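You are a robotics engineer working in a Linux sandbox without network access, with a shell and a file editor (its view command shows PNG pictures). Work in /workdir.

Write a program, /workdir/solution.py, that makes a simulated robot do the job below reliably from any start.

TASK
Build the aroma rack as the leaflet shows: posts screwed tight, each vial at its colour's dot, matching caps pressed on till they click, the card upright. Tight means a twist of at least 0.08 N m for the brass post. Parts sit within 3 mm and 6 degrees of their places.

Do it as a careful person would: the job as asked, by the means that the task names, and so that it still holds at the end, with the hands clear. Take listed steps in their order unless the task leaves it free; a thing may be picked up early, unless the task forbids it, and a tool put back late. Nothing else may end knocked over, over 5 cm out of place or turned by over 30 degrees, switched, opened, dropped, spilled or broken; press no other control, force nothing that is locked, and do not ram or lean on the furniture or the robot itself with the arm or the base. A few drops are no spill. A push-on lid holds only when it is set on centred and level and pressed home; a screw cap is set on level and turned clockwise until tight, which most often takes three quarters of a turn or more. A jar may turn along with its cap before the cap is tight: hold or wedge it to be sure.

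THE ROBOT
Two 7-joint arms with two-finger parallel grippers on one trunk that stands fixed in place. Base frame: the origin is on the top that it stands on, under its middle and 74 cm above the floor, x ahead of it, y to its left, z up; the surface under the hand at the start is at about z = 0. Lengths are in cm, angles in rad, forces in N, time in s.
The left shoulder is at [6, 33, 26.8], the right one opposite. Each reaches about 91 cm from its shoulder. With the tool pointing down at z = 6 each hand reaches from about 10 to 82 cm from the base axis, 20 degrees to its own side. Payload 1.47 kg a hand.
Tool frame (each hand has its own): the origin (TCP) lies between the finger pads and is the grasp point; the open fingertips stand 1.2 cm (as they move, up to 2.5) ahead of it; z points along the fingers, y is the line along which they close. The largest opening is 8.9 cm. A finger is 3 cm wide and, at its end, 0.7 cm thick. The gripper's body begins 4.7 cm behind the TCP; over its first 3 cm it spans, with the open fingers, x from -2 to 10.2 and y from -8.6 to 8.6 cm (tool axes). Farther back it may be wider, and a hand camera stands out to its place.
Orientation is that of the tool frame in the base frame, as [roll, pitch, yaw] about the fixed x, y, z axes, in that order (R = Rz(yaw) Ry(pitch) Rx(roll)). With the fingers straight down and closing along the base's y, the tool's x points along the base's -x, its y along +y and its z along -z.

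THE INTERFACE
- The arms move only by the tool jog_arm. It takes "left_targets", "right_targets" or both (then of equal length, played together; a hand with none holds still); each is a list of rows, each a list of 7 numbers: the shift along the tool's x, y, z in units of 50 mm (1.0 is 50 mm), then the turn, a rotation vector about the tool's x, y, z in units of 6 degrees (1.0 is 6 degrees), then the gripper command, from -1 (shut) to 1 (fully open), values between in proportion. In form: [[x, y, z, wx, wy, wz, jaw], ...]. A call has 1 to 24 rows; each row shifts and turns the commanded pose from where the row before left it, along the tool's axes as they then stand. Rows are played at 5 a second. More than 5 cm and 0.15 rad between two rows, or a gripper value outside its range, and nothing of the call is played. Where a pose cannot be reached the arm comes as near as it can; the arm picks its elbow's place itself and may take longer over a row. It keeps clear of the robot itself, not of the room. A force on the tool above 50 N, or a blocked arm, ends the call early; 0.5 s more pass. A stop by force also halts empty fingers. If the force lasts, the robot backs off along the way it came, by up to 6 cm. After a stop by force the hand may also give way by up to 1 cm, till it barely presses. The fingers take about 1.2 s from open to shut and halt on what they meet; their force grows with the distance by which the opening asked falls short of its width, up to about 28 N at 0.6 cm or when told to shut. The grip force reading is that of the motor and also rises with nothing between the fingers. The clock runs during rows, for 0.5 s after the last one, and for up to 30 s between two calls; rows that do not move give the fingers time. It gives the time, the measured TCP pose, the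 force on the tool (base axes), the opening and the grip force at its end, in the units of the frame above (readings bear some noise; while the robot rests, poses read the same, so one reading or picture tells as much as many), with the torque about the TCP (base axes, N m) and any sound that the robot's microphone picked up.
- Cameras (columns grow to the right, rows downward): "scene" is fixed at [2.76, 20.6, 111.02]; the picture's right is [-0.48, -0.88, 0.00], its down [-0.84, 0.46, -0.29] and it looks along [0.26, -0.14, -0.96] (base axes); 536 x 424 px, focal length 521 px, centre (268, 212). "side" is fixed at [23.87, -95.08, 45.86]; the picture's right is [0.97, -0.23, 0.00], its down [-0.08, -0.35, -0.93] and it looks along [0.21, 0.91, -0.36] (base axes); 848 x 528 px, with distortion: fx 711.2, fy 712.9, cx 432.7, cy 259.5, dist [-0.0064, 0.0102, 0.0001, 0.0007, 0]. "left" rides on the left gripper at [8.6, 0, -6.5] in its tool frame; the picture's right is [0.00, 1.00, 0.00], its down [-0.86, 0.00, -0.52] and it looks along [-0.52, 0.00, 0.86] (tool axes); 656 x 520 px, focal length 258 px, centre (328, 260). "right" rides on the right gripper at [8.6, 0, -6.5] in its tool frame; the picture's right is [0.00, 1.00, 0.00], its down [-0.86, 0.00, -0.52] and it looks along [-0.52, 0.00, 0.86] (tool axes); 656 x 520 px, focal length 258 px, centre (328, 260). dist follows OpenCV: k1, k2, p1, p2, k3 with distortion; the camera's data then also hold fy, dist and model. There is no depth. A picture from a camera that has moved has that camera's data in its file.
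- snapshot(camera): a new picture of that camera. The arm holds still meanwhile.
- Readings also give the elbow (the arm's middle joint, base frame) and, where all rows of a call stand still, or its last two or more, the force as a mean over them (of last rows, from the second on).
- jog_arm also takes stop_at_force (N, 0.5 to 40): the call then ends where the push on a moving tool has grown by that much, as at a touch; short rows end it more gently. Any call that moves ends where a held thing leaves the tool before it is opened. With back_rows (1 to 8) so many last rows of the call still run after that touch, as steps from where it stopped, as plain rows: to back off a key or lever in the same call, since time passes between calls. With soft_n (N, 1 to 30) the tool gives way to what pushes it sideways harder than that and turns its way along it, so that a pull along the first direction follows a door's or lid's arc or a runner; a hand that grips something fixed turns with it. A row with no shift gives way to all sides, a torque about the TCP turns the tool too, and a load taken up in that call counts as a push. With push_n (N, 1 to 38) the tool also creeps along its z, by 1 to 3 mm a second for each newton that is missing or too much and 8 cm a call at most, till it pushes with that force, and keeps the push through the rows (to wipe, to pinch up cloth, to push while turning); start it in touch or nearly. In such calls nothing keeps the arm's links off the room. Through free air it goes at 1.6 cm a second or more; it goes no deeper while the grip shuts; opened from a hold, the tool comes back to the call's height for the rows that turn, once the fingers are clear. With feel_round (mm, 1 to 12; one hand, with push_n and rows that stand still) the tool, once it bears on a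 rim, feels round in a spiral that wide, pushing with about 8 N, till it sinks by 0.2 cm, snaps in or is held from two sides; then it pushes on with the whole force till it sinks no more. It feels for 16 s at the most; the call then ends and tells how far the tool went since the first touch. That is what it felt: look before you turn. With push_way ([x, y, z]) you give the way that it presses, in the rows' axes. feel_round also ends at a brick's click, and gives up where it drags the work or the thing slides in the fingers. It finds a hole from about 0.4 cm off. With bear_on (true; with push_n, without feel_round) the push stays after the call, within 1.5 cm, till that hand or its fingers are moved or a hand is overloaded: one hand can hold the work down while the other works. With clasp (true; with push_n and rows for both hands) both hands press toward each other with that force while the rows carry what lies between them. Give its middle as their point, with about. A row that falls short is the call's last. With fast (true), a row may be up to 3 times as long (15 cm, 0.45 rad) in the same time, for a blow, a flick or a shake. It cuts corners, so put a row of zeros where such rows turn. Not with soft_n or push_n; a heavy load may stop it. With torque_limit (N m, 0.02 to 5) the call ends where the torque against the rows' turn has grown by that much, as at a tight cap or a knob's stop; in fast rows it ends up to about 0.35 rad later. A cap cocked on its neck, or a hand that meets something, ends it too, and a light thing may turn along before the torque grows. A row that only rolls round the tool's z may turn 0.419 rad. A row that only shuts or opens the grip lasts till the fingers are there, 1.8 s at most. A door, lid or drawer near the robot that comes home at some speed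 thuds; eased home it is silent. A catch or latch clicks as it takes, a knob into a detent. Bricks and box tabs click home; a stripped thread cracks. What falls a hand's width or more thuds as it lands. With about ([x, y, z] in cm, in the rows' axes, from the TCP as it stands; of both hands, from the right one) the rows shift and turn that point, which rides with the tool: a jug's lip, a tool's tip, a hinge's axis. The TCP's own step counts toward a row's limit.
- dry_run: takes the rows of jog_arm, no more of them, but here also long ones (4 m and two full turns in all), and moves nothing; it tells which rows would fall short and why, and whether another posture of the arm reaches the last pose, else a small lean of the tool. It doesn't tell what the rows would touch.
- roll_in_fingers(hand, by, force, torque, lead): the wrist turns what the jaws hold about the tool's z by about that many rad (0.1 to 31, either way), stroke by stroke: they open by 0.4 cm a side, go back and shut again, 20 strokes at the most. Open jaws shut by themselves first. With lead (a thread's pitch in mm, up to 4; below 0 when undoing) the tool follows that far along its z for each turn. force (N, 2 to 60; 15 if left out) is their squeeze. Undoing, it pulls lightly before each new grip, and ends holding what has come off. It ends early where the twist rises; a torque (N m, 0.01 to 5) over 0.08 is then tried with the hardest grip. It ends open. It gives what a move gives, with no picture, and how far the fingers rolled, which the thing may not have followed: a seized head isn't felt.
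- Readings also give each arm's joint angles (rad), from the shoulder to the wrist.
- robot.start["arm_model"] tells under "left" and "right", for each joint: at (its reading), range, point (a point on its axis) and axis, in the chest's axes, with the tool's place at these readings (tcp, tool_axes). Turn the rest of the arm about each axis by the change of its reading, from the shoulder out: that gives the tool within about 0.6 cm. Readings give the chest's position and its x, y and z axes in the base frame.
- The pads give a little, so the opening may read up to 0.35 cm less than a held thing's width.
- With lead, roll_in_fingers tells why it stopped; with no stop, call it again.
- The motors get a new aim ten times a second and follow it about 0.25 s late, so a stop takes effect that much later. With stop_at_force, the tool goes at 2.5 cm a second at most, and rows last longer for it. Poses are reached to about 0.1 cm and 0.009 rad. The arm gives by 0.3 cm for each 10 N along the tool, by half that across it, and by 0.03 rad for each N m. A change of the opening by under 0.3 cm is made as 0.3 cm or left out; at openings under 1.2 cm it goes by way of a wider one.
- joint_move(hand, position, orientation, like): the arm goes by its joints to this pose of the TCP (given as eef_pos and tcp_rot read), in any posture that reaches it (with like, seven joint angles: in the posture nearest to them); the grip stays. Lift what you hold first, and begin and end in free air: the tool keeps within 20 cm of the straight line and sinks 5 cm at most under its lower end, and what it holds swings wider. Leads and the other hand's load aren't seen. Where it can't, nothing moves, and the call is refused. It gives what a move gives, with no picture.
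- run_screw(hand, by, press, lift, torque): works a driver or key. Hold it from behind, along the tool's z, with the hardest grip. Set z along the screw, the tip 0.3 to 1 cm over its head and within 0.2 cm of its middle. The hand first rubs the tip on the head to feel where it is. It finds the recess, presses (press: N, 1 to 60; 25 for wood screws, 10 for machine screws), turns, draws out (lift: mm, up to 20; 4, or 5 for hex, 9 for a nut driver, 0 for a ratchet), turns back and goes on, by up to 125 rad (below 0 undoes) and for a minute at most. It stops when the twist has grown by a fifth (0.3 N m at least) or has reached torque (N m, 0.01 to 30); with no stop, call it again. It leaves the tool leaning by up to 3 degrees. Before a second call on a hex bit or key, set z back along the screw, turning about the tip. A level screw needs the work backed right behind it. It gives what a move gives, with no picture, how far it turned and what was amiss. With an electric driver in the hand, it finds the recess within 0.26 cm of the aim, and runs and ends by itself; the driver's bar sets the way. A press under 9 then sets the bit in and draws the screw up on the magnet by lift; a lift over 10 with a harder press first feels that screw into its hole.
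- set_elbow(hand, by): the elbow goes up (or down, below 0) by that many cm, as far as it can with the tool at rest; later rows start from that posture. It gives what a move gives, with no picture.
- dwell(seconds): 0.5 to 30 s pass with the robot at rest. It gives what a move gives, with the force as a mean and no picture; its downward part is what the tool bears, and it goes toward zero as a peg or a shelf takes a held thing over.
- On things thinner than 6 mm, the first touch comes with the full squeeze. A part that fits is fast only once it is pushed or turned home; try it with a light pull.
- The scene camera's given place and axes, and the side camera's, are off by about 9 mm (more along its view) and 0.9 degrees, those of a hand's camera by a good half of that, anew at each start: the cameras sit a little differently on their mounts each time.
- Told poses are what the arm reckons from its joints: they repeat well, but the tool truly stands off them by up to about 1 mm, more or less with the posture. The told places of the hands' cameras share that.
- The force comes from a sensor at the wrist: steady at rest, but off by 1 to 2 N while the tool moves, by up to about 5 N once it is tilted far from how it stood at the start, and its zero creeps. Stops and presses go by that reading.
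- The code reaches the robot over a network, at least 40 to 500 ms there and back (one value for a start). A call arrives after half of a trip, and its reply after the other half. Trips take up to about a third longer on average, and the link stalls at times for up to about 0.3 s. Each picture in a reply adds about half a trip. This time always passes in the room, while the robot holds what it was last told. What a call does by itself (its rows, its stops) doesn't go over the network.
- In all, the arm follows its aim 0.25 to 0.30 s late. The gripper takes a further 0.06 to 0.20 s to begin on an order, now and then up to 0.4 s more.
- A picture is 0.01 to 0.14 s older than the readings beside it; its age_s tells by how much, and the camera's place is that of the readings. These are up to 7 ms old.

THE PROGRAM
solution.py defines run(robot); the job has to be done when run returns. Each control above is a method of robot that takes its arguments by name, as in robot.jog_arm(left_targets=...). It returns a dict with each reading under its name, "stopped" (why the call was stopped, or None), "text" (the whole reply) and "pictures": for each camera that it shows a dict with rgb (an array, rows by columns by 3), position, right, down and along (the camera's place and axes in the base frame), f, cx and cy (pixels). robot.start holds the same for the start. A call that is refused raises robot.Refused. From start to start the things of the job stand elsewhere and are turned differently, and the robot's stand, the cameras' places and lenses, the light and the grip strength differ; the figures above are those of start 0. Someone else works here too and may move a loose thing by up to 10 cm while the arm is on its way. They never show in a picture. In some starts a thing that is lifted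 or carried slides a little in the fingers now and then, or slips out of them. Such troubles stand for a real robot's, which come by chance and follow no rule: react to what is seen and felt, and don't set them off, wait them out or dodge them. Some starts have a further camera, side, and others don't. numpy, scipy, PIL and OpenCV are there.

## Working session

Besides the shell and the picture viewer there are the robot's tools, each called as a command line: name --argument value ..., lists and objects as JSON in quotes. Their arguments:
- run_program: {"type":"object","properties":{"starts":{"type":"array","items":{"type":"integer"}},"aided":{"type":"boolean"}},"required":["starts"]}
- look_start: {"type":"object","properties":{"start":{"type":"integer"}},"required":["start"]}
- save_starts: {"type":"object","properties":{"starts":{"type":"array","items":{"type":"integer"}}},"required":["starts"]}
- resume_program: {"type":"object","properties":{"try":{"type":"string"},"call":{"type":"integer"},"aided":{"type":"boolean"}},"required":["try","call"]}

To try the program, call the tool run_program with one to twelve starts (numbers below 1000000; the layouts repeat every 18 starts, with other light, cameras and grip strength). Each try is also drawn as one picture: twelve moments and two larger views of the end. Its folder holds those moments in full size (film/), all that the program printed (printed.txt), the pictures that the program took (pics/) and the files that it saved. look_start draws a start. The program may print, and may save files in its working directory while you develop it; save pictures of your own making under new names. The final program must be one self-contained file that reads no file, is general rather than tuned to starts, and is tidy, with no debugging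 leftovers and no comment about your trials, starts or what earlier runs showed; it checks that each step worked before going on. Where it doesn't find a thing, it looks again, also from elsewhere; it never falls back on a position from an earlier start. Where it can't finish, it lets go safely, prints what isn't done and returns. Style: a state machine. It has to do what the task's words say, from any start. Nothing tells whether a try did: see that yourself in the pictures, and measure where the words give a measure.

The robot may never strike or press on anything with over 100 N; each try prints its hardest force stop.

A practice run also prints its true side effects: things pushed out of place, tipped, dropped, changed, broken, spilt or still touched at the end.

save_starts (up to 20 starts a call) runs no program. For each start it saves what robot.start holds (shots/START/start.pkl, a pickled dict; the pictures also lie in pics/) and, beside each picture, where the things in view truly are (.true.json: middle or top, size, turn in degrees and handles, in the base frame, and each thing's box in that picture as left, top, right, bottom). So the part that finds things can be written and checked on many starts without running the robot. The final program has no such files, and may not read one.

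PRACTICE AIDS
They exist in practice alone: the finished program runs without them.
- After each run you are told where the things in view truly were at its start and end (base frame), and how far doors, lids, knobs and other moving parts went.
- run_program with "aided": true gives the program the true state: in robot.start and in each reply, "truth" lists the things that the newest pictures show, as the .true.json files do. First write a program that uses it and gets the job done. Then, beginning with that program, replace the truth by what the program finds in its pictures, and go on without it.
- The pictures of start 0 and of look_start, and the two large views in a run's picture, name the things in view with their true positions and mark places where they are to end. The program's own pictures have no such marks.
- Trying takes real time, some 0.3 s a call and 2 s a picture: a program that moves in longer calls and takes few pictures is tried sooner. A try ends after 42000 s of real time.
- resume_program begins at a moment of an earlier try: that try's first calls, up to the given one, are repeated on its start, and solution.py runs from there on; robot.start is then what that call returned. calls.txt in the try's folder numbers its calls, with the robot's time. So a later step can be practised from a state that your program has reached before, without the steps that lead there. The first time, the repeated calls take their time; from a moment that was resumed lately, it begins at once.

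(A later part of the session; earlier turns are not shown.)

run_program --starts '[1,2,3,4,5,6,8,9,10,11,12,13]' --aided true

```text
start 1: the program ran to its end; ended at 93 s after 66 calls; force stops 0; side effects: none; picture: runs/007_start1/film.png
truly, at the start (base frame, cm): aroma rack base middle [15.1, 0.4, 2.6], turned 98.0 degrees; holed rail middle [44.7, 11.6, 1.4], turned -44.0 degrees; cherry vial middle [27.1, 26.3, 5.8], turned -91.0 degrees; lemon vial middle [24.2, 33.4, 5.8], turned -91.0 degrees; mint vial middle [34.1, 26.3, 5.8], turned -91.0 degrees; violet vial middle [17.2, 33.4, 5.8], turned -91.0 degrees; pepper vial middle [31.2, 33.3, 5.8], turned -91.0 degrees; key card middle [38.5, -26.8, 5.4], turned -91.0 degrees; brass post middle [9.7, 24.0, 0.8], turned 116.0 degrees; brass post middle [9.0, -21.3, 0.8], turned -86.0 degrees; red vial cap middle [22.9, -32.0, 1.8], turned 49.0 degrees; yellow vial cap middle [26.6, -23.7, 1.8], turned -91.0 degrees; green vial cap middle [30.5, -30.7, 1.8], turned -91.0 degrees; purple vial cap middle [33.1, -23.7, 1.8], turned -91.0 degrees; black vial cap middle [17.5, -35.0, 1.8], turned 111.0 degrees; beige work board middle [29.3, 1.3, 1.6], turned -91.0 degrees
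truly, at the end (base frame, cm): aroma rack base middle [15.1, 0.4, 2.6], turned 98.0 degrees; holed rail middle [44.7, 11.6, 1.4], turned -44.0 degrees; cherry vial middle [27.1, 26.3, 5.8], turned -91.0 degrees; lemon vial middle [24.2, 33.4, 5.8], turned -91.0 degrees; mint vial middle [34.1, 26.3, 5.8], turned -91.0 degrees; violet vial middle [17.2, 33.4, 5.8], turned -91.0 degrees; pepper vial middle [31.2, 33.3, 5.8], turned -91.0 degrees; key card middle [38.5, -26.8, 5.4], turned -91.0 degrees; brass post middle [9.7, 24.0, 0.8], turned 116.0 degrees; brass post middle [9.0, -21.3, 0.8], turned -86.0 degrees; red vial cap middle [22.9, -32.0, 1.8], turned 49.0 degrees; yellow vial cap middle [26.6, -23.7, 1.8], turned -91.0 degrees; green vial cap middle [30.5, -30.7, 1.8], turned -91.0 degrees; purple vial cap middle [33.1, -23.7, 1.8], turned -91.0 degrees; black vial cap middle [17.5, -35.0, 1.8], turned 111.0 degrees; beige work board middle [29.3, 1.3, 1.6], turned -91.0 degrees
skip left calib
skip left calib
skip right calib
skip right calib
t 92.7 20

start 2: the program ran to its end; ended at 123 s after 80 calls; force stops 0; side effects: none; picture: runs/007_start2/film.png
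truly, at the start (base frame, cm): aroma rack base middle [20.4, 2.2, 2.6], turned -90.0 degrees; holed rail middle [42.2, -9.0, 1.4], turned 178.0 degrees; cherry vial middle [28.2, 27.2, 5.8], turned -90.0 degrees; lemon vial middle [25.2, 34.2, 5.8], turned -90.0 degrees; mint vial middle [35.2, 27.2, 5.8], turned -90.0 degrees; violet vial middle [18.2, 34.2, 5.8], turned -90.0 degrees; pepper vial middle [32.2, 34.2, 5.8], turned -90.0 degrees; key card middle [40.2, -25.8, 5.4], turned -90.0 degrees; brass post middle [12.4, 23.0, 0.8], turned -87.0 degrees; brass post middle [16.3, -24.1, 1.7], turned -144.0 degrees; red vial cap middle [25.2, -29.8, 1.8], turned -90.0 degrees; yellow vial cap middle [27.6, -24.3, 1.8], turned 103.0 degrees; green vial cap middle [37.0, -27.5, 1.8], turned -33.0 degrees; purple vial cap middle [34.7, -22.8, 1.8], turned -90.0 degrees; black vial cap middle [23.3, -34.0, 1.8], turned 88.0 degrees; beige work board middle [30.7, 2.2, 1.6], turned -90.0 degrees
truly, at the end (base frame, cm): aroma rack base middle [20.4, 2.2, 2.6], turned -90.0 degrees; holed rail middle [42.2, -9.0, 1.4], turned 178.0 degrees; cherry vial middle [28.2, 27.2, 5.8], turned -90.0 degrees; lemon vial middle [25.2, 34.2, 5.8], turned -90.0 degrees; mint vial middle [35.2, 27.2, 5.8], turned -90.0 degrees; violet vial middle [18.2, 34.2, 5.8], turned -90.0 degrees; pepper vial middle [32.2, 34.2, 5.8], turned -90.0 degrees; key card middle [40.2, -25.8, 5.4], turned -90.0 degrees; brass post middle [12.4, 23.0, 0.8], turned -87.0 degrees; brass post middle [16.3, -24.1, 1.7], turned -144.0 degrees; red vial cap middle [25.2, -29.8, 1.8], turned -90.0 degrees; yellow vial cap middle [27.6, -24.3, 1.8], turned 103.0 degrees; green vial cap middle [37.0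, -27.5, 1.8], turned -33.0 degrees; purple vial cap middle [34.7, -22.8, 1.8], turned -90.0 degrees; black vial cap middle [23.3, -34.0, 1.8], turned 88.0 degrees; beige work board middle [30.7, 2.2, 1.6], turned -90.0 degrees
t 123.0 24

start 3: the program ran to its end; ended at 119 s after 79 calls; force stops 0; side effects: none; picture: runs/007_start3/film.png
truly, at the start (base frame, cm): aroma rack base middle [20.4, 2.2, 2.6], turned -90.0 degrees; holed rail middle [33.0, -1.2, 1.4], turned 85.0 degrees; cherry vial middle [28.2, 27.2, 5.8], turned -90.0 degrees; lemon vial middle [25.2, 34.2, 5.8], turned -90.0 degrees; mint vial middle [35.2, 27.2, 5.8], turned -90.0 degrees; violet vial middle [18.2, 34.2, 5.8], turned -90.0 degrees; pepper vial middle [32.2, 34.2, 5.8], turned -90.0 degrees; key card middle [40.2, -25.8, 5.4], turned -90.0 degrees; brass post middle [12.8, 24.7, 1.1], turned -145.0 degrees; brass post middle [21.3, -19.5, 1.7], turned 150.0 degrees; red vial cap middle [25.2, -29.8, 1.8], turned -90.0 degrees; yellow vial cap middle [26.1, -21.6, 1.8], turned -93.0 degrees; green vial cap middle [30.4, -33.8, 1.8], turned 11.0 degrees; purple vial cap middle [32.6, -26.1, 1.8], turned -67.0 degrees; black vial cap middle [18.2, -29.8, 1.8], turned -90.0 degrees; beige work board middle [30.7, 2.2, 1.6], turned -90.0 degrees
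truly, at the end (base frame, cm): aroma rack base middle [20.4, 2.2, 2.6], turned -90.0 degrees; holed rail middle [33.0, -1.2, 1.4], turned 85.0 degrees; cherry vial middle [28.2, 27.2, 5.8], turned -90.0 degrees; lemon vial middle [25.2, 34.2, 5.8], turned -90.0 degrees; mint vial middle [35.2, 27.2, 5.8], turned -90.0 degrees; violet vial middle [18.2, 34.2, 5.8], turned -90.0 degrees; pepper vial middle [32.2, 34.2, 5.8], turned -90.0 degrees; key card middle [40.2, -25.8, 5.4], turned -90.0 degrees; brass post middle [12.8, 24.7, 1.1], turned -145.0 degrees; brass post middle [21.3, -19.5, 1.7], turned 150.0 degrees; red vial cap middle [25.2, -29.8, 1.8], turned -90.0 degrees; yellow vial cap middle [26.1, -21.6, 1.8], turned -93.0 degrees; green vial cap middle [30.4, -33.8, 1.8], turned 11.0 degrees; purple vial cap middle [32.6, -26.1, 1.8], turned -67.0 degrees; black vial cap middle [18.2, -29.8, 1.8], turned -90.0 degrees; beige work board middle [30.7, 2.2, 1.6], turned -90.0 degrees
t 119.2 24

start 4: the program ran to its end; ended at 118 s after 80 calls; force stops 0; side effects: none; picture: runs/007_start4/film.png
truly, at the start (base frame, cm): aroma rack base middle [18.9, -3.2, 2.6], turned -89.0 degrees; holed rail middle [35.4, 5.8, 1.4], turned -107.0 degrees; cherry vial middle [31.8, 22.6, 5.8], turned -89.0 degrees; lemon vial middle [28.7, 29.6, 5.8], turned -89.0 degrees; mint vial middle [38.8, 22.8, 5.8], turned -89.0 degrees; violet vial middle [21.7, 29.4, 5.8], turned -89.0 degrees; pepper vial middle [35.7, 29.7, 5.8], turned -89.0 degrees; key card middle [44.8, -30.1, 5.4], turned -89.0 degrees; brass post middle [19.8, 19.3, 1.7], turned -130.0 degrees; brass post middle [23.2, -29.2, 1.7], turned -53.0 degrees; red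 vial cap middle [28.9, -37.9, 1.8], turned 83.0 degrees; yellow vial cap middle [31.9, -20.6, 1.8], turned -105.0 degrees; green vial cap middle [41.4, -33.5, 1.8], turned -13.0 degrees; purple vial cap middle [39.3, -27.2, 1.8], turned -89.0 degrees; black vial cap middle [22.9, -34.5, 1.8], turned -89.0 degrees; beige work board middle [34.8, -2.3, 1.6], turned -89.0 degrees
truly, at the end (base frame, cm): aroma rack base middle [18.9, -3.2, 2.6], turned -89.0 degrees; holed rail middle [35.4, 5.8, 1.4], turned -107.0 degrees; cherry vial middle [31.8, 22.6, 5.8], turned -89.0 degrees; lemon vial middle [28.7, 29.6, 5.8], turned -89.0 degrees; mint vial middle [38.8, 22.8, 5.8], turned -89.0 degrees; violet vial middle [21.7, 29.4, 5.8], turned -89.0 degrees; pepper vial middle [35.7, 29.7, 5.8], turned -89.0 degrees; key card middle [44.8, -30.1, 5.4], turned -89.0 degrees; brass post middle [19.8, 19.3, 1.7], turned -130.0 degrees; brass post middle [23.2, -29.2, 1.7], turned -53.0 degrees; red vial cap middle [28.9, -37.9, 1.8], turned 83.0 degrees; yellow vial cap middle [31.9, -20.6, 1.8], turned -105.0 degrees; green vial cap middle [41.4, -33.5, 1.8], turned -13.0 degrees; purple vial cap middle [39.3, -27.2, 1.8], turned -89.0 degrees; black vial cap middle [22.9, -34.5, 1.8], turned -89.0 degrees; beige work board middle [34.8, -2.3, 1.6], turned -89.0 degrees
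t 117.7 24

start 5: the program ran to its end; ended at 122 s after 79 calls; force stops 0; side effects: none; picture: runs/007_start5/film.png
truly, at the start (base frame, cm): aroma rack base middle [20.4, -7.8, 2.6], turned -90.0 degrees; holed rail middle [41.1, 2.6, 1.4], turned 139.0 degrees; cherry vial middle [28.2, 17.2, 5.8], turned -90.0 degrees; lemon vial middle [25.2, 24.2, 5.8], turned -90.0 degrees; mint vial middle [35.2, 17.2, 5.8], turned -90.0 degrees; violet vial middle [18.2, 24.2, 5.8], turned -90.0 degrees; pepper vial middle [32.2, 24.2, 5.8], turned -90.0 degrees; key card middle [40.2, -35.8, 5.4], turned -90.0 degrees; brass post middle [10.9, 14.3, 0.8], turned 102.0 degrees; brass post middle [21.2, -35.9, 1.7], turned -32.0 degrees; red vial cap middle [25.3, -44.1, 1.8], turned -147.0 degrees; yellow vial cap middle [27.4, -34.1, 1.8], turned 100.0 degrees; green vial cap middle [36.4, -39.8, 1.8], turned -91.0 degrees; purple vial cap middle [36.5, -34.6, 1.8], turned 64.0 degrees; black vial cap middle [18.2, -39.8, 1.8], turned -90.0 degrees; beige work board middle [30.7, -7.8, 1.6], turned -90.0 degrees
truly, at the end (base frame, cm): aroma rack base middle [20.4, -7.8, 2.6], turned -90.0 degrees; holed rail middle [41.1, 2.6, 1.4], turned 139.0 degrees; cherry vial middle [28.2, 17.2, 5.8], turned -90.0 degrees; lemon vial middle [25.2, 24.2, 5.8], turned -90.0 degrees; mint vial middle [35.2, 17.2, 5.8], turned -90.0 degrees; violet vial middle [18.2, 24.2, 5.8], turned -90.0 degrees; pepper vial middle [32.2, 24.2, 5.8], turned -90.0 degrees; key card middle [40.2, -35.8, 5.4], turned -90.0 degrees; brass post middle [10.9, 14.3, 0.8], turned 102.0 degrees; brass post middle [21.2, -35.9, 1.7], turned -32.0 degrees; red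 vial cap middle [25.3, -44.1, 1.8], turned -147.0 degrees; yellow vial cap middle [27.4, -34.1, 1.8], turned 100.0 degrees; green vial cap middle [36.4, -39.8, 1.8], turned -91.0 degrees; purple vial cap middle [36.5, -34.6, 1.8], turned 64.0 degrees; black vial cap middle [18.2, -39.8, 1.8], turned -90.0 degrees; beige work board middle [30.7, -7.8, 1.6], turned -90.0 degrees
trouble left survey the left arm was stopped: stopped (left hand): the arm was blocked; the commanded pose is now the measured one
t 121.9 23

start 6: the program ran to its end; ended at 112 s after 64 calls; force stops 0; side effects: none; picture: runs/007_start6/film.png
truly, at the start (base frame, cm): aroma rack base middle [12.0, -1.0, 2.4], turned -92.0 degrees; holed rail middle [45.8, -5.1, 1.3], turned -160.0 degrees; cherry vial middle [26.8, 18.1, 5.8], turned -89.0 degrees; lemon vial middle [23.6, 25.1, 5.8], turned -89.0 degrees; mint vial middle [33.8, 18.2, 5.8], turned -89.0 degrees; violet vial middle [16.6, 25.0, 5.8], turned -89.0 degrees; pepper vial middle [30.6, 25.2, 5.8], turned -89.0 degrees; key card middle [39.7, -34.7, 5.4], turned -89.0 degrees; brass post middle [19.3, 18.0, 3.7], turned -89.0 degrees; brass post middle [22.6, -33.9, 1.7], turned 136.0 degrees; red vial cap middle [25.2, -43.6, 1.8], turned -53.0 degrees; yellow vial cap middle [26.1, -25.9, 1.8], turned 0.0 degrees; green vial cap middle [33.6, -41.7, 1.8], turned 127.0 degrees; purple vial cap middle [34.1, -31.8, 1.8], turned -89.0 degrees; black vial cap middle [-5.0, -32.4, 0.9], turned -50.0 degrees; beige work board middle [29.7, -6.8, 1.6], turned -89.0 degrees
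truly, at the end (base frame, cm): aroma rack base middle [12.0, -1.0, 2.4], turned -92.0 degrees; holed rail middle [45.8, -5.1, 1.3], turned -160.0 degrees; cherry vial middle [26.8, 18.1, 5.8], turned -89.0 degrees; lemon vial middle [23.6, 25.1, 5.8], turned -89.0 degrees; mint vial middle [33.8, 18.2, 5.8], turned -89.0 degrees; violet vial middle [16.6, 25.0, 5.8], turned -89.0 degrees; pepper vial middle [30.6, 25.2, 5.8], turned -89.0 degrees; key card middle [39.7, -34.7, 5.4], turned -89.0 degrees; brass post middle [19.3, 18.0, 3.7], turned -89.0 degrees; brass post middle [22.6, -33.9, 1.7], turned 136.0 degrees; red vial cap middle [25.2, -43.6, 1.8], turned -53.0 degrees; yellow vial cap middle [26.1, -25.9, 1.8], turned 0.0 degrees; green vial cap middle [33.6, -41.7, 1.8], turned 127.0 degrees; purple vial cap middle [34.1, -31.8, 1.8], turned -89.0 degrees; black vial cap middle [-5.0, -32.4, 0.9], turned -50.0 degrees; beige work board middle [29.7, -6.8, 1.6], turned -89.0 degrees
skip left calib
skip left calib
skip right calib
skip right calib
skip right calib
t 111.8 19

start 8: the program ran to its end; ended at 114 s after 66 calls; force stops 0; side effects: none; picture: runs/007_start8/film.png
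truly, at the start (base frame, cm): aroma rack base middle [15.5, 3.7, 2.6], turned 104.0 degrees; holed rail middle [32.9, -4.9, 1.4], turned -77.0 degrees; cherry vial middle [28.2, 27.2, 5.8], turned -90.0 degrees; lemon vial middle [25.2, 34.2, 5.8], turned -90.0 degrees; mint vial middle [35.2, 27.2, 5.8], turned -90.0 degrees; violet vial middle [18.2, 34.2, 5.8], turned -90.0 degrees; pepper vial middle [32.2, 34.2, 5.8], turned -90.0 degrees; key card middle [40.2, -25.8, 5.4], turned -90.0 degrees; brass post middle [18.0, 28.5, 1.7], turned 113.0 degrees; brass post middle [9.6, -23.5, 0.8], turned 3.0 degrees; red vial cap middle [23.1, -33.2, 1.8], turned 174.0 degrees; yellow vial cap middle [26.9, -26.3, 1.8], turned 47.0 degrees; green vial cap middle [32.2, -29.8, 1.8], turned -90.0 degrees; purple vial cap middle [34.7, -22.8, 1.8], turned -90.0 degrees; black vial cap middle [17.2, -28.6, 1.8], turned 1.0 degrees; beige work board middle [30.7, 2.2, 1.6], turned -90.0 degrees
truly, at the end (base frame, cm): aroma rack base middle [15.5, 3.7, 2.6], turned 104.0 degrees; holed rail middle [32.9, -4.9, 1.4], turned -77.0 degrees; cherry vial middle [28.2, 27.2, 5.8], turned -90.0 degrees; lemon vial middle [25.2, 34.2, 5.8], turned -90.0 degrees; mint vial middle [35.2, 27.2, 5.8], turned -90.0 degrees; violet vial middle [18.2, 34.2, 5.8], turned -90.0 degrees; pepper vial middle [32.2, 34.2, 5.8], turned -90.0 degrees; key card middle [40.2, -25.8, 5.4], turned -90.0 degrees; brass post middle [18.0, 28.5, 1.7], turned 113.0 degrees; brass post middle [9.6, -23.5, 0.8], turned 3.0 degrees; red vial cap middle [23.1, -33.2, 1.8], turned 174.0 degrees; yellow vial cap middle [26.9, -26.3, 1.8], turned 47.0 degrees; green vial cap middle [32.2, -29.8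, 1.8], turned -90.0 degrees; purple vial cap middle [34.7, -22.8, 1.8], turned -90.0 degrees; black vial cap middle [17.2, -28.6, 1.8], turned 1.0 degrees; beige work board middle [30.7, 2.2, 1.6], turned -90.0 degrees
skip left calib
skip left calib
skip right calib
skip right calib
t 113.6 20

start 9: the program ran to its end; ended at 134 s after 79 calls; force stops 0; side effects: none; picture: runs/007_start9/film.png
truly, at the start (base frame, cm): aroma rack base middle [20.4, 2.2, 2.6], turned -90.0 degrees; holed rail middle [46.7, 12.6, 1.4], turned 40.0 degrees; cherry vial middle [28.2, 27.2, 5.8], turned -90.0 degrees; lemon vial middle [25.2, 34.2, 5.8], turned -90.0 degrees; mint vial middle [35.2, 27.2, 5.8], turned -90.0 degrees; violet vial middle [18.2, 34.2, 5.8], turned -90.0 degrees; pepper vial middle [32.2, 34.2, 5.8], turned -90.0 degrees; key card middle [40.2, -25.8, 5.4], turned -90.0 degrees; brass post middle [12.2, 22.8, 0.8], turned 115.0 degrees; brass post middle [12.0, -19.6, 1.0], turned 138.0 degrees; red vial cap middle [25.2, -29.8, 1.8], turned -90.0 degrees; yellow vial cap middle [28.0, -25.4, 1.8], turned 23.0 degrees; green vial cap middle [32.3, -32.4, 1.8], turned -148.0 degrees; purple vial cap middle [34.7, -22.8, 1.8], turned -90.0 degrees; black vial cap middle [18.2, -29.8, 1.8], turned -90.0 degrees; beige work board middle [30.7, 2.2, 1.6], turned -90.0 degrees
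truly, at the end (base frame, cm): aroma rack base middle [20.4, 2.2, 2.6], turned -90.0 degrees; holed rail middle [46.7, 12.6, 1.4], turned 40.0 degrees; cherry vial middle [28.2, 27.2, 5.8], turned -90.0 degrees; lemon vial middle [25.2, 34.2, 5.8], turned -90.0 degrees; mint vial middle [35.2, 27.2, 5.8], turned -90.0 degrees; violet vial middle [18.2, 34.2, 5.8], turned -90.0 degrees; pepper vial middle [32.2, 34.2, 5.8], turned -90.0 degrees; key card middle [40.2, -25.8, 5.4], turned -90.0 degrees; brass post middle [12.2, 22.8, 0.8], turned 115.0 degrees; brass post middle [12.0, -19.6, 1.0], turned 138.0 degrees; red vial cap middle [25.2, -29.8, 1.8], turned -90.0 degrees; yellow vial cap middle [28.0, -25.4, 1.8], turned 23.0 degrees; green vial cap middle [32.3, -32.4, 1.8], turned -148.0 degrees; purple vial cap middle [34.7, -22.8, 1.8], turned -90.0 degrees; black vial cap middle [18.2, -29.8, 1.8], turned -90.0 degrees; beige work board middle [30.7, 2.2, 1.6], turned -90.0 degrees
t 133.5 24

start 10: the program ran to its end; ended at 131 s after 80 calls; force stops 0; side effects: none; picture: runs/007_start10/film.png
truly, at the start (base frame, cm): aroma rack base middle [20.4, 2.2, 2.6], turned -90.0 degrees; holed rail middle [43.8, 3.5, 1.4], turned -128.0 degrees; cherry vial middle [28.2, 27.2, 5.8], turned -90.0 degrees; lemon vial middle [25.2, 34.2, 5.8], turned -90.0 degrees; mint vial middle [35.2, 27.2, 5.8], turned -90.0 degrees; violet vial middle [18.2, 34.2, 5.8], turned -90.0 degrees; pepper vial middle [32.2, 34.2, 5.8], turned -90.0 degrees; key card middle [40.2, -25.8, 5.4], turned -90.0 degrees; brass post middle [19.9, 23.8, 1.7], turned 144.0 degrees; brass post middle [18.0, -25.4, 1.7], turned -98.0 degrees; red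 vial cap middle [22.9, -31.4, 1.8], turned 132.0 degrees; yellow vial cap middle [28.0, -20.2, 1.8], turned -29.0 degrees; green vial cap middle [34.8, -31.8, 1.8], turned 132.0 degrees; purple vial cap middle [30.5, -25.2, 1.8], turned 90.0 degrees; black vial cap middle [18.2, -29.8, 1.8], turned -90.0 degrees; beige work board middle [30.7, 2.2, 1.6], turned -90.0 degrees
truly, at the end (base frame, cm): aroma rack base middle [20.4, 2.2, 2.6], turned -90.0 degrees; holed rail middle [43.8, 3.5, 1.4], turned -128.0 degrees; cherry vial middle [28.2, 27.2, 5.8], turned -90.0 degrees; lemon vial middle [25.2, 34.2, 5.8], turned -90.0 degrees; mint vial middle [35.2, 27.2, 5.8], turned -90.0 degrees; violet vial middle [18.2, 34.2, 5.8], turned -90.0 degrees; pepper vial middle [32.2, 34.2, 5.8], turned -90.0 degrees; key card middle [40.2, -25.8, 5.4], turned -90.0 degrees; brass post middle [19.9, 23.8, 1.7], turned 144.0 degrees; brass post middle [18.0, -25.4, 1.7], turned -98.0 degrees; red vial cap middle [22.9, -31.4, 1.8], turned 132.0 degrees; yellow vial cap middle [28.0, -20.2, 1.8], turned -29.0 degrees; green vial cap middle [34.8, -31.8, 1.8], turned 132.0 degrees; purple vial cap middle [30.5, -25.2, 1.8], turned 90.0 degrees; black vial cap middle [18.2, -29.8, 1.8], turned -90.0 degrees; beige work board middle [30.7, 2.2, 1.6], turned -90.0 degrees
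t 130.3 24

start 11: the program ran to its end; ended at 126 s after 80 calls; force stops 0; side effects: none; picture: runs/007_start11/film.png
truly, at the start (base frame, cm): aroma rack base middle [18.9, -2.1, 2.6], turned -118.0 degrees; holed rail middle [52.7, -13.8, 1.3], turned 176.0 degrees; cherry vial middle [33.2, 22.2, 5.8], turned -90.0 degrees; lemon vial middle [30.2, 29.2, 5.8], turned -90.0 degrees; mint vial middle [40.2, 22.2, 5.8], turned -90.0 degrees; violet vial middle [23.2, 29.2, 5.8], turned -90.0 degrees; pepper vial middle [37.2, 29.2, 5.8], turned -90.0 degrees; key card middle [45.2, -30.8, 5.4], turned -90.0 degrees; brass post middle [21.2, 21.8, 1.7], turned 180.0 degrees; brass post middle [27.6, -24.7, 1.7], turned -123.0 degrees; red vial cap middle [30.2, -34.8, 1.8], turned -90.0 degrees; yellow vial cap middle [34.5, -29.9, 1.8], turned -72.0 degrees; green vial cap middle [41.8, -35.1, 1.8], turned 153.0 degrees; purple vial cap middle [40.0, -26.7, 1.8], turned 163.0 degrees; black vial cap middle [25.6, -36.0, 1.8], turned -130.0 degrees; beige work board middle [35.7, -2.8, 1.6], turned -90.0 degrees
truly, at the end (base frame, cm): aroma rack base middle [18.9, -2.1, 2.6], turned -118.0 degrees; holed rail middle [52.7, -13.8, 1.3], turned 176.0 degrees; cherry vial middle [33.2, 22.2, 5.8], turned -90.0 degrees; lemon vial middle [30.2, 29.2, 5.8], turned -90.0 degrees; mint vial middle [40.2, 22.2, 5.8], turned -90.0 degrees; violet vial middle [23.2, 29.2, 5.8], turned -90.0 degrees; pepper vial middle [37.2, 29.2, 5.8], turned -90.0 degrees; key card middle [45.2, -30.8, 5.4], turned -90.0 degrees; brass post middle [21.2, 21.8, 1.7], turned 180.0 degrees; brass post middle [27.6, -24.7, 1.7], turned -123.0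 degrees; red vial cap middle [30.2, -34.8, 1.8], turned -90.0 degrees; yellow vial cap middle [34.5, -29.9, 1.8], turned -72.0 degrees; green vial cap middle [41.8, -35.1, 1.8], turned 153.0 degrees; purple vial cap middle [40.0, -26.7, 1.8], turned 163.0 degrees; black vial cap middle [25.6, -36.0, 1.8], turned -130.0 degrees; beige work board middle [35.7, -2.8, 1.6], turned -90.0 degrees
t 126.0 24

start 12: the program ran to its end; ended at 122 s after 83 calls; force stops 0; side effects: none; picture: runs/007_start12/film.png
truly, at the start (base frame, cm): aroma rack base middle [19.5, -6.9, 2.6], turned -90.0 degrees; holed rail middle [38.2, -13.7, 1.4], turned 110.0 degrees; cherry vial middle [27.3, 18.1, 5.8], turned -90.0 degrees; lemon vial middle [24.3, 25.1, 5.8], turned -90.0 degrees; mint vial middle [34.3, 18.2, 5.8], turned -90.0 degrees; violet vial middle [17.3, 25.1, 5.8], turned -90.0 degrees; pepper vial middle [31.3, 25.1, 5.8], turned -90.0 degrees; key card middle [39.4, -34.8, 5.4], turned -90.0 degrees; brass post middle [9.8, 13.9, 0.8], turned 61.0 degrees; brass post middle [19.2, -35.0, 1.7], turned -34.0 degrees; red vial cap middle [24.8, -41.5, 1.8], turned -176.0 degrees; yellow vial cap middle [27.1, -23.0, 1.8], turned -81.0 degrees; green vial cap middle [34.7, -40.1, 1.8], turned -2.0 degrees; purple vial cap middle [34.8, -34.5, 1.8], turned 9.0 degrees; black vial cap middle [17.4, -38.9, 1.8], turned -90.0 degrees; aroma rack leaflet middle [57.7, -44.0, 13.3], turned -89.0 degrees
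truly, at the end (base frame, cm): aroma rack base middle [19.5, -6.9, 2.6], turned -90.0 degrees; holed rail middle [38.2, -13.7, 1.4], turned 110.0 degrees; cherry vial middle [27.3, 18.1, 5.8], turned -90.0 degrees; lemon vial middle [24.3, 25.1, 5.8], turned -90.0 degrees; mint vial middle [34.3, 18.2, 5.8], turned -90.0 degrees; violet vial middle [17.3, 25.1, 5.8], turned -90.0 degrees; pepper vial middle [31.3, 25.1, 5.8], turned -90.0 degrees; key card middle [39.4, -34.8, 5.4], turned -90.0 degrees; brass post middle [9.8, 13.9, 0.8], turned 61.0 degrees; brass post middle [19.2, -35.0, 1.7], turned -34.0 degrees; red vial cap middle [24.8, -41.5, 1.8], turned -176.0 degrees; yellow vial cap middle [27.1, -23.0, 1.8], turned -81.0 degrees; green vial cap middle [34.7, -40.1, 1.8], turned -2.0 degrees; purple vial cap middle [34.8, -34.5, 1.8], turned 9.0 degrees; black vial cap middle [17.4, -38.9, 1.8], turned -90.0 degrees; beige work board middle [29.8, -6.9, 1.6], turned -90.0 degrees
t 121.9 24

start 13: the program ran to its end; ended at 114 s after 72 calls; force stops 0; side effects: none; picture: runs/007_start13/film.png
truly, at the start (base frame, cm): aroma rack base middle [14.0, 0.3, 1.7], turned 91.0 degrees; holed rail middle [39.0, -8.5, 1.4], turned -69.0 degrees; cherry vial middle [33.2, 22.2, 5.8], turned -90.0 degrees; lemon vial middle [30.2, 29.2, 5.8], turned -90.0 degrees; mint vial middle [40.2, 22.2, 5.8], turned -90.0 degrees; violet vial middle [23.2, 29.2, 5.8], turned -90.0 degrees; pepper vial middle [37.2, 29.2, 5.8], turned -90.0 degrees; key card middle [45.2, -30.8, 5.4], turned -90.0 degrees; brass post middle [28.5, 24.2, 1.7], turned 166.0 degrees; brass post middle [23.7, -24.7, 1.7], turned -113.0 degrees; red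 vial cap middle [30.2, -34.8, 1.8], turned -90.0 degrees; yellow vial cap middle [34.9, -31.6, 1.8], turned 142.0 degrees; green vial cap middle [37.4, -40.3, 1.8], turned -45.0 degrees; purple vial cap middle [39.7, -27.8, 1.8], turned -90.0 degrees; black vial cap middle [25.0, -38.3, 1.8], turned -156.0 degrees; beige work board middle [35.7, -2.8, 1.6], turned -90.0 degrees
truly, at the end (base frame, cm): aroma rack base middle [14.0, 0.3, 1.7], turned 91.0 degrees; holed rail middle [39.0, -8.5, 1.4], turned -69.0 degrees; cherry vial middle [33.2, 22.2, 5.8], turned -90.0 degrees; lemon vial middle [30.2, 29.2, 5.8], turned -90.0 degrees; mint vial middle [40.2, 22.2, 5.8], turned -90.0 degrees; violet vial middle [23.2, 29.2, 5.8], turned -90.0 degrees; pepper vial middle [37.2, 29.2, 5.8], turned -90.0 degrees; key card middle [45.2, -30.8, 5.4], turned -90.0 degrees; brass post middle [28.5, 24.2, 1.7], turned 166.0 degrees; brass post middle [23.7, -24.7, 1.7], turned -113.0 degrees; red vial cap middle [30.2, -34.8, 1.8], turned -90.0 degrees; yellow vial cap middle [34.9, -31.6, 1.8], turned 142.0 degrees; green vial cap middle [37.4, -40.3, 1.8], turned -45.0 degrees; purple vial cap middle [39.7, -27.8, 1.8], turned -90.0 degrees; black vial cap middle [25.0, -38.3, 1.8], turned -156.0 degrees; beige work board middle [35.7, -2.8, 1.6], turned -90.0 degrees
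skip left calib
skip left calib
skip right calib
t 113.3 21
```

run_program --starts '[14,15,16,17,108,115]' --aided true

```text
start 14: the program ran to its end; ended at 142 s after 80 calls; force stops 0; side effects: none; picture: runs/008_start14/film.png
truly, at the start (base frame, cm): aroma rack base middle [19.3, 1.1, 2.6], turned -90.0 degrees; holed rail middle [34.1, 0.0, 1.4], turned 75.0 degrees; cherry vial middle [27.0, 26.1, 5.8], turned -90.0 degrees; lemon vial middle [24.0, 33.1, 5.8], turned -90.0 degrees; mint vial middle [34.0, 26.1, 5.8], turned -90.0 degrees; violet vial middle [17.0, 33.1, 5.8], turned -90.0 degrees; pepper vial middle [31.0, 33.1, 5.8], turned -90.0 degrees; key card middle [39.2, -26.8, 5.4], turned -90.0 degrees; brass post middle [11.3, 23.4, 1.1], turned -180.0 degrees; brass post middle [16.9, -23.2, 1.7], turned 51.0 degrees; red vial cap middle [22.2, -34.0, 1.8], turned 1.0 degrees; yellow vial cap middle [26.7, -21.5, 1.8], turned 62.0 degrees; green vial cap middle [35.6, -34.4, 1.8], turned -47.0 degrees; purple vial cap middle [35.0, -24.2, 1.8], turned -173.0 degrees; black vial cap middle [18.5, -29.2, 1.8], turned 46.0 degrees; beige work board middle [29.6, 1.1, 1.6], turned -90.0 degrees
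truly, at the end (base frame, cm): aroma rack base middle [19.3, 1.1, 2.6], turned -90.0 degrees; holed rail middle [34.1, 0.0, 1.4], turned 75.0 degrees; cherry vial middle [27.0, 26.1, 5.8], turned -90.0 degrees; lemon vial middle [24.0, 33.1, 5.8], turned -90.0 degrees; mint vial middle [34.0, 26.1, 5.8], turned -90.0 degrees; violet vial middle [17.0, 33.1, 5.8], turned -90.0 degrees; pepper vial middle [31.0, 33.1, 5.8], turned -90.0 degrees; key card middle [39.2, -26.8, 5.4], turned -90.0 degrees; brass post middle [11.3, 23.4, 1.1], turned -180.0 degrees; brass post middle [16.9, -23.2, 1.7], turned 51.0 degrees; red vial cap middle [22.2, -34.0, 1.8], turned 1.0 degrees; yellow vial cap middle [26.7, -21.5, 1.8], turned 62.0 degrees; green vial cap middle [35.6, -34.4, 1.8], turned -47.0 degrees; purple vial cap middle [35.0, -24.2, 1.8], turned -173.0 degrees; black vial cap middle [18.5, -29.2, 1.8], turned 46.0 degrees; beige work board middle [29.6, 1.1, 1.6], turned -90.0 degrees
t 141.3 24

start 15: the program ran to its end; ended at 152 s after 80 calls; force stops 0; side effects: none; picture: runs/008_start15/film.png
truly, at the start (base frame, cm): aroma rack base middle [21.1, 7.5, 2.6], turned 82.0 degrees; holed rail middle [47.9, 18.7, 1.4], turned -157.0 degrees; cherry vial middle [33.2, 32.2, 5.8], turned -90.0 degrees; lemon vial middle [30.2, 39.2, 5.8], turned -90.0 degrees; mint vial middle [40.2, 32.2, 5.8], turned -90.0 degrees; violet vial middle [23.2, 39.2, 5.8], turned -90.0 degrees; pepper vial middle [37.2, 39.2, 5.8], turned -90.0 degrees; key card middle [45.2, -20.8, 5.4], turned -90.0 degrees; brass post middle [18.2, 30.7, 1.4], turned -180.0 degrees; brass post middle [15.7, -13.5, 0.8], turned -34.0 degrees; red vial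 cap middle [30.2, -24.8, 1.8], turned -90.0 degrees; yellow vial cap middle [34.9, -19.6, 1.8], turned 56.0 degrees; green vial cap middle [39.6, -25.2, 1.8], turned 82.0 degrees; purple vial cap middle [41.5, -16.9, 1.8], turned 104.0 degrees; black vial cap middle [24.5, -30.0, 1.8], turned -152.0 degrees; beige work board middle [35.7, 7.2, 1.6], turned -90.0 degrees
truly, at the end (base frame, cm): aroma rack base middle [21.1, 7.5, 2.6], turned 82.0 degrees; holed rail middle [47.9, 18.7, 1.4], turned -157.0 degrees; cherry vial middle [33.2, 32.2, 5.8], turned -90.0 degrees; lemon vial middle [30.2, 39.2, 5.8], turned -90.0 degrees; mint vial middle [40.2, 32.2, 5.8], turned -90.0 degrees; violet vial middle [23.2, 39.2, 5.8], turned -90.0 degrees; pepper vial middle [37.2, 39.2, 5.8], turned -90.0 degrees; key card middle [45.2, -20.8, 5.4], turned -90.0 degrees; brass post middle [18.2, 30.7, 1.4], turned -180.0 degrees; brass post middle [15.7, -13.5, 0.8], turned -34.0 degrees; red vial cap middle [30.2, -24.8, 1.8], turned -90.0 degrees; yellow vial cap middle [34.9, -19.6, 1.8], turned 56.0 degrees; green vial cap middle [39.6, -25.2, 1.8], turned 82.0 degrees; purple vial cap middle [41.5, -16.9, 1.8], turned 104.0 degrees; black vial cap middle [24.5, -30.0, 1.8], turned -152.0 degrees; beige work board middle [35.7, 7.2, 1.6], turned -90.0 degrees
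t 150.9 24

start 16: the program ran to its end; ended at 155 s after 81 calls; force stops 0; side effects: none; picture: runs/008_start16/film.png
truly, at the start (base frame, cm): aroma rack base middle [13.9, 4.6, 1.7], turned -89.0 degrees; holed rail middle [44.7, 11.9, 1.4], turned -80.0 degrees; cherry vial middle [33.2, 32.2, 5.8], turned -90.0 degrees; lemon vial middle [30.2, 39.2, 5.8], turned -90.0 degrees; mint vial middle [40.2, 32.2, 5.8], turned -90.0 degrees; violet vial middle [23.2, 39.2, 5.8], turned -90.0 degrees; pepper vial middle [37.2, 39.2, 5.8], turned -90.0 degrees; key card middle [45.2, -20.8, 5.4], turned -90.0 degrees; brass post middle [22.0, 32.0, 1.7], turned 145.0 degrees; brass post middle [27.8, -16.6, 1.7], turned -164.0 degrees; red vial cap middle [30.2, -24.8, 1.8], turned -90.0 degrees; yellow vial cap middle [35.8, -18.5, 1.8], turned 153.0 degrees; green vial cap middle [38.8, -25.6, 1.8], turned 7.0 degrees; purple vial cap middle [41.2, -15.5, 1.8], turned -21.0 degrees; black vial cap middle [25.5, -23.2, 1.8], turned -165.0 degrees; beige work board middle [35.7, 7.2, 1.6], turned -90.0 degrees
truly, at the end (base frame, cm): aroma rack base middle [13.9, 4.6, 1.7], turned -89.0 degrees; holed rail middle [44.7, 11.9, 1.4], turned -80.0 degrees; cherry vial middle [33.2, 32.2, 5.8], turned -90.0 degrees; lemon vial middle [30.2, 39.2, 5.8], turned -90.0 degrees; mint vial middle [40.2, 32.2, 5.8], turned -90.0 degrees; violet vial middle [23.2, 39.2, 5.8], turned -90.0 degrees; pepper vial middle [37.2, 39.2, 5.8], turned -90.0 degrees; key card middle [45.2, -20.8, 5.4], turned -90.0 degrees; brass post middle [22.0, 32.0, 1.7], turned 145.0 degrees; brass post middle [27.8, -16.6, 1.7], turned -164.0 degrees;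 red vial cap middle [30.2, -24.8, 1.8], turned -90.0 degrees; yellow vial cap middle [35.8, -18.5, 1.8], turned 153.0 degrees; green vial cap middle [38.8, -25.6, 1.8], turned 7.0 degrees; purple vial cap middle [41.2, -15.5, 1.8], turned -21.0 degrees; black vial cap middle [25.5, -23.2, 1.8], turned -165.0 degrees; beige work board middle [35.7, 7.2, 1.6], turned -90.0 degrees
skip left calib
t 154.4 23

start 17: the program ran to its end; ended at 121 s after 79 calls; force stops 0; side effects: none; picture: runs/008_start17/film.png
truly, at the start (base frame, cm): aroma rack base middle [20.4, 2.2, 2.6], turned -90.0 degrees; holed rail middle [44.2, 1.6, 1.4], turned -39.0 degrees; cherry vial middle [28.2, 27.2, 5.8], turned -90.0 degrees; lemon vial middle [25.2, 34.2, 5.8], turned -90.0 degrees; mint vial middle [35.2, 27.2, 5.8], turned -90.0 degrees; violet vial middle [18.2, 34.2, 5.8], turned -90.0 degrees; pepper vial middle [32.2, 34.2, 5.8], turned -90.0 degrees; key card middle [40.2, -25.8, 5.4], turned -90.0 degrees; brass post middle [12.5, 24.3, 1.1], turned -81.0 degrees; brass post middle [16.6, -22.5, 1.7], turned 164.0 degrees; red vial cap middle [24.0, -34.4, 1.8], turned -35.0 degrees; yellow vial cap middle [28.6, -26.0, 1.8], turned -164.0 degrees; green vial cap middle [30.4, -31.5, 1.8], turned 13.0 degrees; purple vial cap middle [34.2, -27.1, 1.8], turned 90.0 degrees; black vial cap middle [17.7, -31.1, 1.8], turned 38.0 degrees; beige work board middle [30.7, 2.2, 1.6], turned -90.0 degrees
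truly, at the end (base frame, cm): aroma rack base middle [20.4, 2.2, 2.6], turned -90.0 degrees; holed rail middle [44.2, 1.6, 1.4], turned -39.0 degrees; cherry vial middle [28.2, 27.2, 5.8], turned -90.0 degrees; lemon vial middle [25.2, 34.2, 5.8], turned -90.0 degrees; mint vial middle [35.2, 27.2, 5.8], turned -90.0 degrees; violet vial middle [18.2, 34.2, 5.8], turned -90.0 degrees; pepper vial middle [32.2, 34.2, 5.8], turned -90.0 degrees; key card middle [40.2, -25.8, 5.4], turned -90.0 degrees; brass post middle [12.5, 24.3, 1.1], turned -81.0 degrees; brass post middle [16.6, -22.5, 1.7], turned 164.0 degrees; red vial cap middle [24.0, -34.4, 1.8], turned -35.0 degrees; yellow vial cap middle [28.6, -26.0, 1.8], turned -164.0 degrees; green vial cap middle [30.4, -31.5, 1.8], turned 13.0 degrees; purple vial cap middle [34.2, -27.1, 1.8], turned 90.0 degrees; black vial cap middle [17.7, -31.1, 1.8], turned 38.0 degrees; beige work board middle [30.7, 2.2, 1.6], turned -90.0 degrees
t 120.5 24

start 108: the program ran to its end; ended at 146 s after 80 calls; force stops 0; side effects: none; picture: runs/008_start108/film.png
truly, at the start (base frame, cm): aroma rack base middle [22.7, 6.3, 2.6], turned 86.0 degrees; holed rail middle [43.6, 14.7, 1.4], turned 56.0 degrees; cherry vial middle [32.0, 32.9, 5.8], turned -91.0 degrees; lemon vial middle [29.2, 39.9, 5.8], turned -91.0 degrees; mint vial middle [39.0, 32.7, 5.8], turned -91.0 degrees; violet vial middle [22.2, 40.1, 5.8], turned -91.0 degrees; pepper vial middle [36.2, 39.8, 5.8], turned -91.0 degrees; key card middle [43.0, -20.3, 5.4], turned -91.0 degrees; brass post middle [19.1, 32.6, 1.7], turned 119.0 degrees; brass post middle [23.6, -17.0, 3.7], turned -91.0 degrees; red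 vial cap middle [26.2, -29.2, 1.8], turned 84.0 degrees; yellow vial cap middle [31.0, -19.2, 1.8], turned 133.0 degrees; green vial cap middle [35.4, -26.7, 1.8], turned -6.0 degrees; purple vial cap middle [40.0, -14.9, 1.8], turned 88.0 degrees; black vial cap middle [23.0, -22.4, 1.8], turned 154.0 degrees; beige work board middle [34.1, 7.8, 1.6], turned -91.0 degrees
truly, at the end (base frame, cm): aroma rack base middle [22.7, 6.3, 2.6], turned 86.0 degrees; holed rail middle [43.6, 14.7, 1.4], turned 56.0 degrees; cherry vial middle [32.0, 32.9, 5.8], turned -91.0 degrees; lemon vial middle [29.2, 39.9, 5.8], turned -91.0 degrees; mint vial middle [39.0, 32.7, 5.8], turned -91.0 degrees; violet vial middle [22.2, 40.1, 5.8], turned -91.0 degrees; pepper vial middle [36.2, 39.8, 5.8], turned -91.0 degrees; key card middle [43.0, -20.3, 5.4], turned -91.0 degrees; brass post middle [19.1, 32.6, 1.7], turned 119.0 degrees; brass post middle [23.6, -17.0, 3.7], turned -91.0 degrees; red vial cap middle [26.2, -29.2, 1.8], turned 84.0 degrees; yellow vial cap middle [31.0, -19.2, 1.8], turned 133.0 degrees; green vial cap middle [35.4, -26.7, 1.8], turned -6.0 degrees; purple vial cap middle [40.0, -14.9, 1.8], turned 88.0 degrees; black vial cap middle [23.0, -22.4, 1.8], turned 154.0 degrees; beige work board middle [34.1, 7.8, 1.6], turned -91.0 degrees
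t 145.2 24

start 115: the program ran to its end; ended at 115 s after 69 calls; force stops 0; side effects: none; picture: runs/008_start115/film.png
truly, at the start (base frame, cm): aroma rack base middle [15.6, -6.8, 2.3], turned -102.0 degrees; holed rail middle [49.8, -5.2, 1.4], turned -121.0 degrees; cherry vial middle [33.2, 12.2, 5.8], turned -90.0 degrees; lemon vial middle [30.2, 19.2, 5.8], turned -90.0 degrees; mint vial middle [40.2, 12.2, 5.8], turned -90.0 degrees; violet vial middle [23.2, 19.2, 5.8], turned -90.0 degrees; pepper vial middle [37.2, 19.2, 5.8], turned -90.0 degrees; key card middle [45.2, -40.8, 5.4], turned -90.0 degrees; brass post middle [26.4, 9.0, 1.7], turned -71.0 degrees; brass post middle [17.5, -31.0, 0.8], turned -81.0 degrees; red vial cap middle [30.2, -44.8, 1.8], turned -90.0 degrees; yellow vial cap middle [34.8, -35.0, 1.8], turned 51.0 degrees; green vial cap middle [37.1, -43.0, 1.8], turned 73.0 degrees; purple vial cap middle [39.7, -37.8, 1.8], turned -90.0 degrees; black vial cap middle [9.0, -43.2, 0.9], turned 92.0 degrees; aroma rack leaflet middle [62.7, -51.8, 13.3], turned -90.0 degrees
truly, at the end (base frame, cm): aroma rack base middle [15.6, -6.8, 2.3], turned -102.0 degrees; holed rail middle [49.8, -5.2, 1.4], turned -121.0 degrees; cherry vial middle [33.2, 12.2, 5.8], turned -90.0 degrees; lemon vial middle [30.2, 19.2, 5.8], turned -90.0 degrees; mint vial middle [40.2, 12.2, 5.8], turned -90.0 degrees; violet vial middle [23.2, 19.2, 5.8], turned -90.0 degrees; pepper vial middle [37.2, 19.2, 5.8], turned -90.0 degrees; key card middle [45.2, -40.8, 5.4], turned -90.0 degrees; brass post middle [26.4, 9.0, 1.7], turned -71.0 degrees; brass post middle [17.5, -31.0, 0.8], turned -81.0 degrees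; red vial cap middle [30.2, -44.8, 1.8], turned -90.0 degrees; yellow vial cap middle [34.8, -35.0, 1.8], turned 51.0 degrees; green vial cap middle [37.1, -43.0, 1.8], turned 73.0 degrees; purple vial cap middle [39.7, -37.8, 1.8], turned -90.0 degrees; black vial cap middle [9.0, -43.2, 0.9], turned 92.0 degrees; beige work board middle [35.7, -12.8, 1.6], turned -90.0 degrees
trouble left survey the left arm was stopped: stopped (left hand): the arm was blocked (forearm on something outside); the commanded pose is now the measured one
skip left calib
skip left calib
skip right calib
skip right calib
t 114.5 19
```

```bash
cd /workdir && for d in runs/007_start* runs/008_start*; do s=${d##*start}; cp $d/log.pkl data/$s.pkl; done; cat runs/008_start115/calls.txt | sed -n 18,42p | tr '\n' ';'; echo; cat runs/007_start5/calls.txt | sed -n 18,42p | tr '\n' ';'; ls runs/008_start115/film; python - <<'EOF'
import pickle,numpy as np
np.set_printoptions(precision=2,suppress=True,linewidth=200)
for s in (115,5):
    L=pickle.load(open(f'data/{s}.pkl','rb'))['log']
    for l in L[6:12]: print(s,l['cam'],l['tag'],l['tool'][:3,3],l['q'])
EOF
```

```text
18 33.7 s dwell;19 33.9 s snapshot;20 36.1 s joint_move;21 38.2 s joint_move;22 41.0 s joint_move;23 42.6 s joint_move;24 45.8 s joint_move;25 48.5 s joint_move;26 49.7 s dwell;27 49.9 s snapshot;28 55.7 s joint_move;29 57.0 s dwell;30 57.2 s snapshot;31 59.0 s joint_move;32 61.4 s joint_move;33 62.6 s dwell;34 62.9 s snapshot;35 65.3 s joint_move;36 66.5 s dwell;37 66.7 s snapshot;38 71.1 s joint_move;39 72.7 s joint_move;40 73.9 s dwell;41 74.1 s snapshot;42 77.0 s joint_move;
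18 31.5 s dwell;19 31.6 s snapshot;20 33.7 s joint_move;21 35.6 s joint_move;22 38.4 s joint_move;23 41.1 s joint_move;24 43.8 s joint_move;25 45.2 s joint_move;26 46.4 s dwell;27 46.5 s snapshot;28 51.9 s joint_move;29 53.0 s dwell;30 53.2 s snapshot;31 55.5 s joint_move;32 56.7 s dwell;33 56.8 s snapshot;34 59.2 s joint_move;35 60.4 s dwell;36 60.5 s snapshot;37 64.2 s joint_move;38 65.4 s dwell;39 65.5 s snapshot;40 67.4 s joint_move;41 68.6 s dwell;42 68.7 s snapshot;00_0s.png
01_14s.png
02_21s.png
03_32s.png
04_46s.png
05_56s.png
06_67s.png
07_73s.png
08_84s.png
09_97s.png
10_103s.png
11_115s.png
115 left survey [27.98 34.01 23.97] [-0.8  -0.96  0.35  2.68  0.5   1.55 -2.24]
115 left survey [25.99 18.   23.99] [ 0.03 -0.81  0.62  2.55  0.2   1.42  1.99]
115 left survey [24.03 -3.95 24.  ] [ 1.18 -0.27  0.05  2.32 -0.27  1.02  1.37]
115 left survey [41.94  3.9  24.04] [ 0.73 -0.17  0.02  2.25 -0.23  0.88  0.88]
115 left survey [30.01  9.98 24.  ] [ 0.04 -0.67  0.49  2.55  0.59  1.19 -1.53]
115 left calib [15.88 -3.14 13.6 ] [ 1.41 -0.08  0.08  2.42 -0.42  0.99 -0.93]
5 left survey [28.01 33.95 23.98] [-0.26 -0.89 -0.04  2.71  0.22  1.41 -1.9 ]
5 left survey [25.98 18.01 23.99] [ 0.02 -0.81  0.63  2.54  0.2   1.43  1.98]
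5 left survey [24.01  8.01 24.03] [ 0.4  -0.85  0.59  2.64  0.27  1.08  0.75]
5 left survey [41.92 11.96 23.99] [ 0.56 -0.34  0.03  2.42 -0.18  0.85  0.69]
5 left survey [29.95  1.99 24.01] [ 0.83 -0.39 -0.02  2.44  0.25  0.95 -1.07]
5 left calib [19.88 -4.15 14.47] [ 1.31 -0.02  0.08  2.33 -0.42  1.02 -0.95]
```

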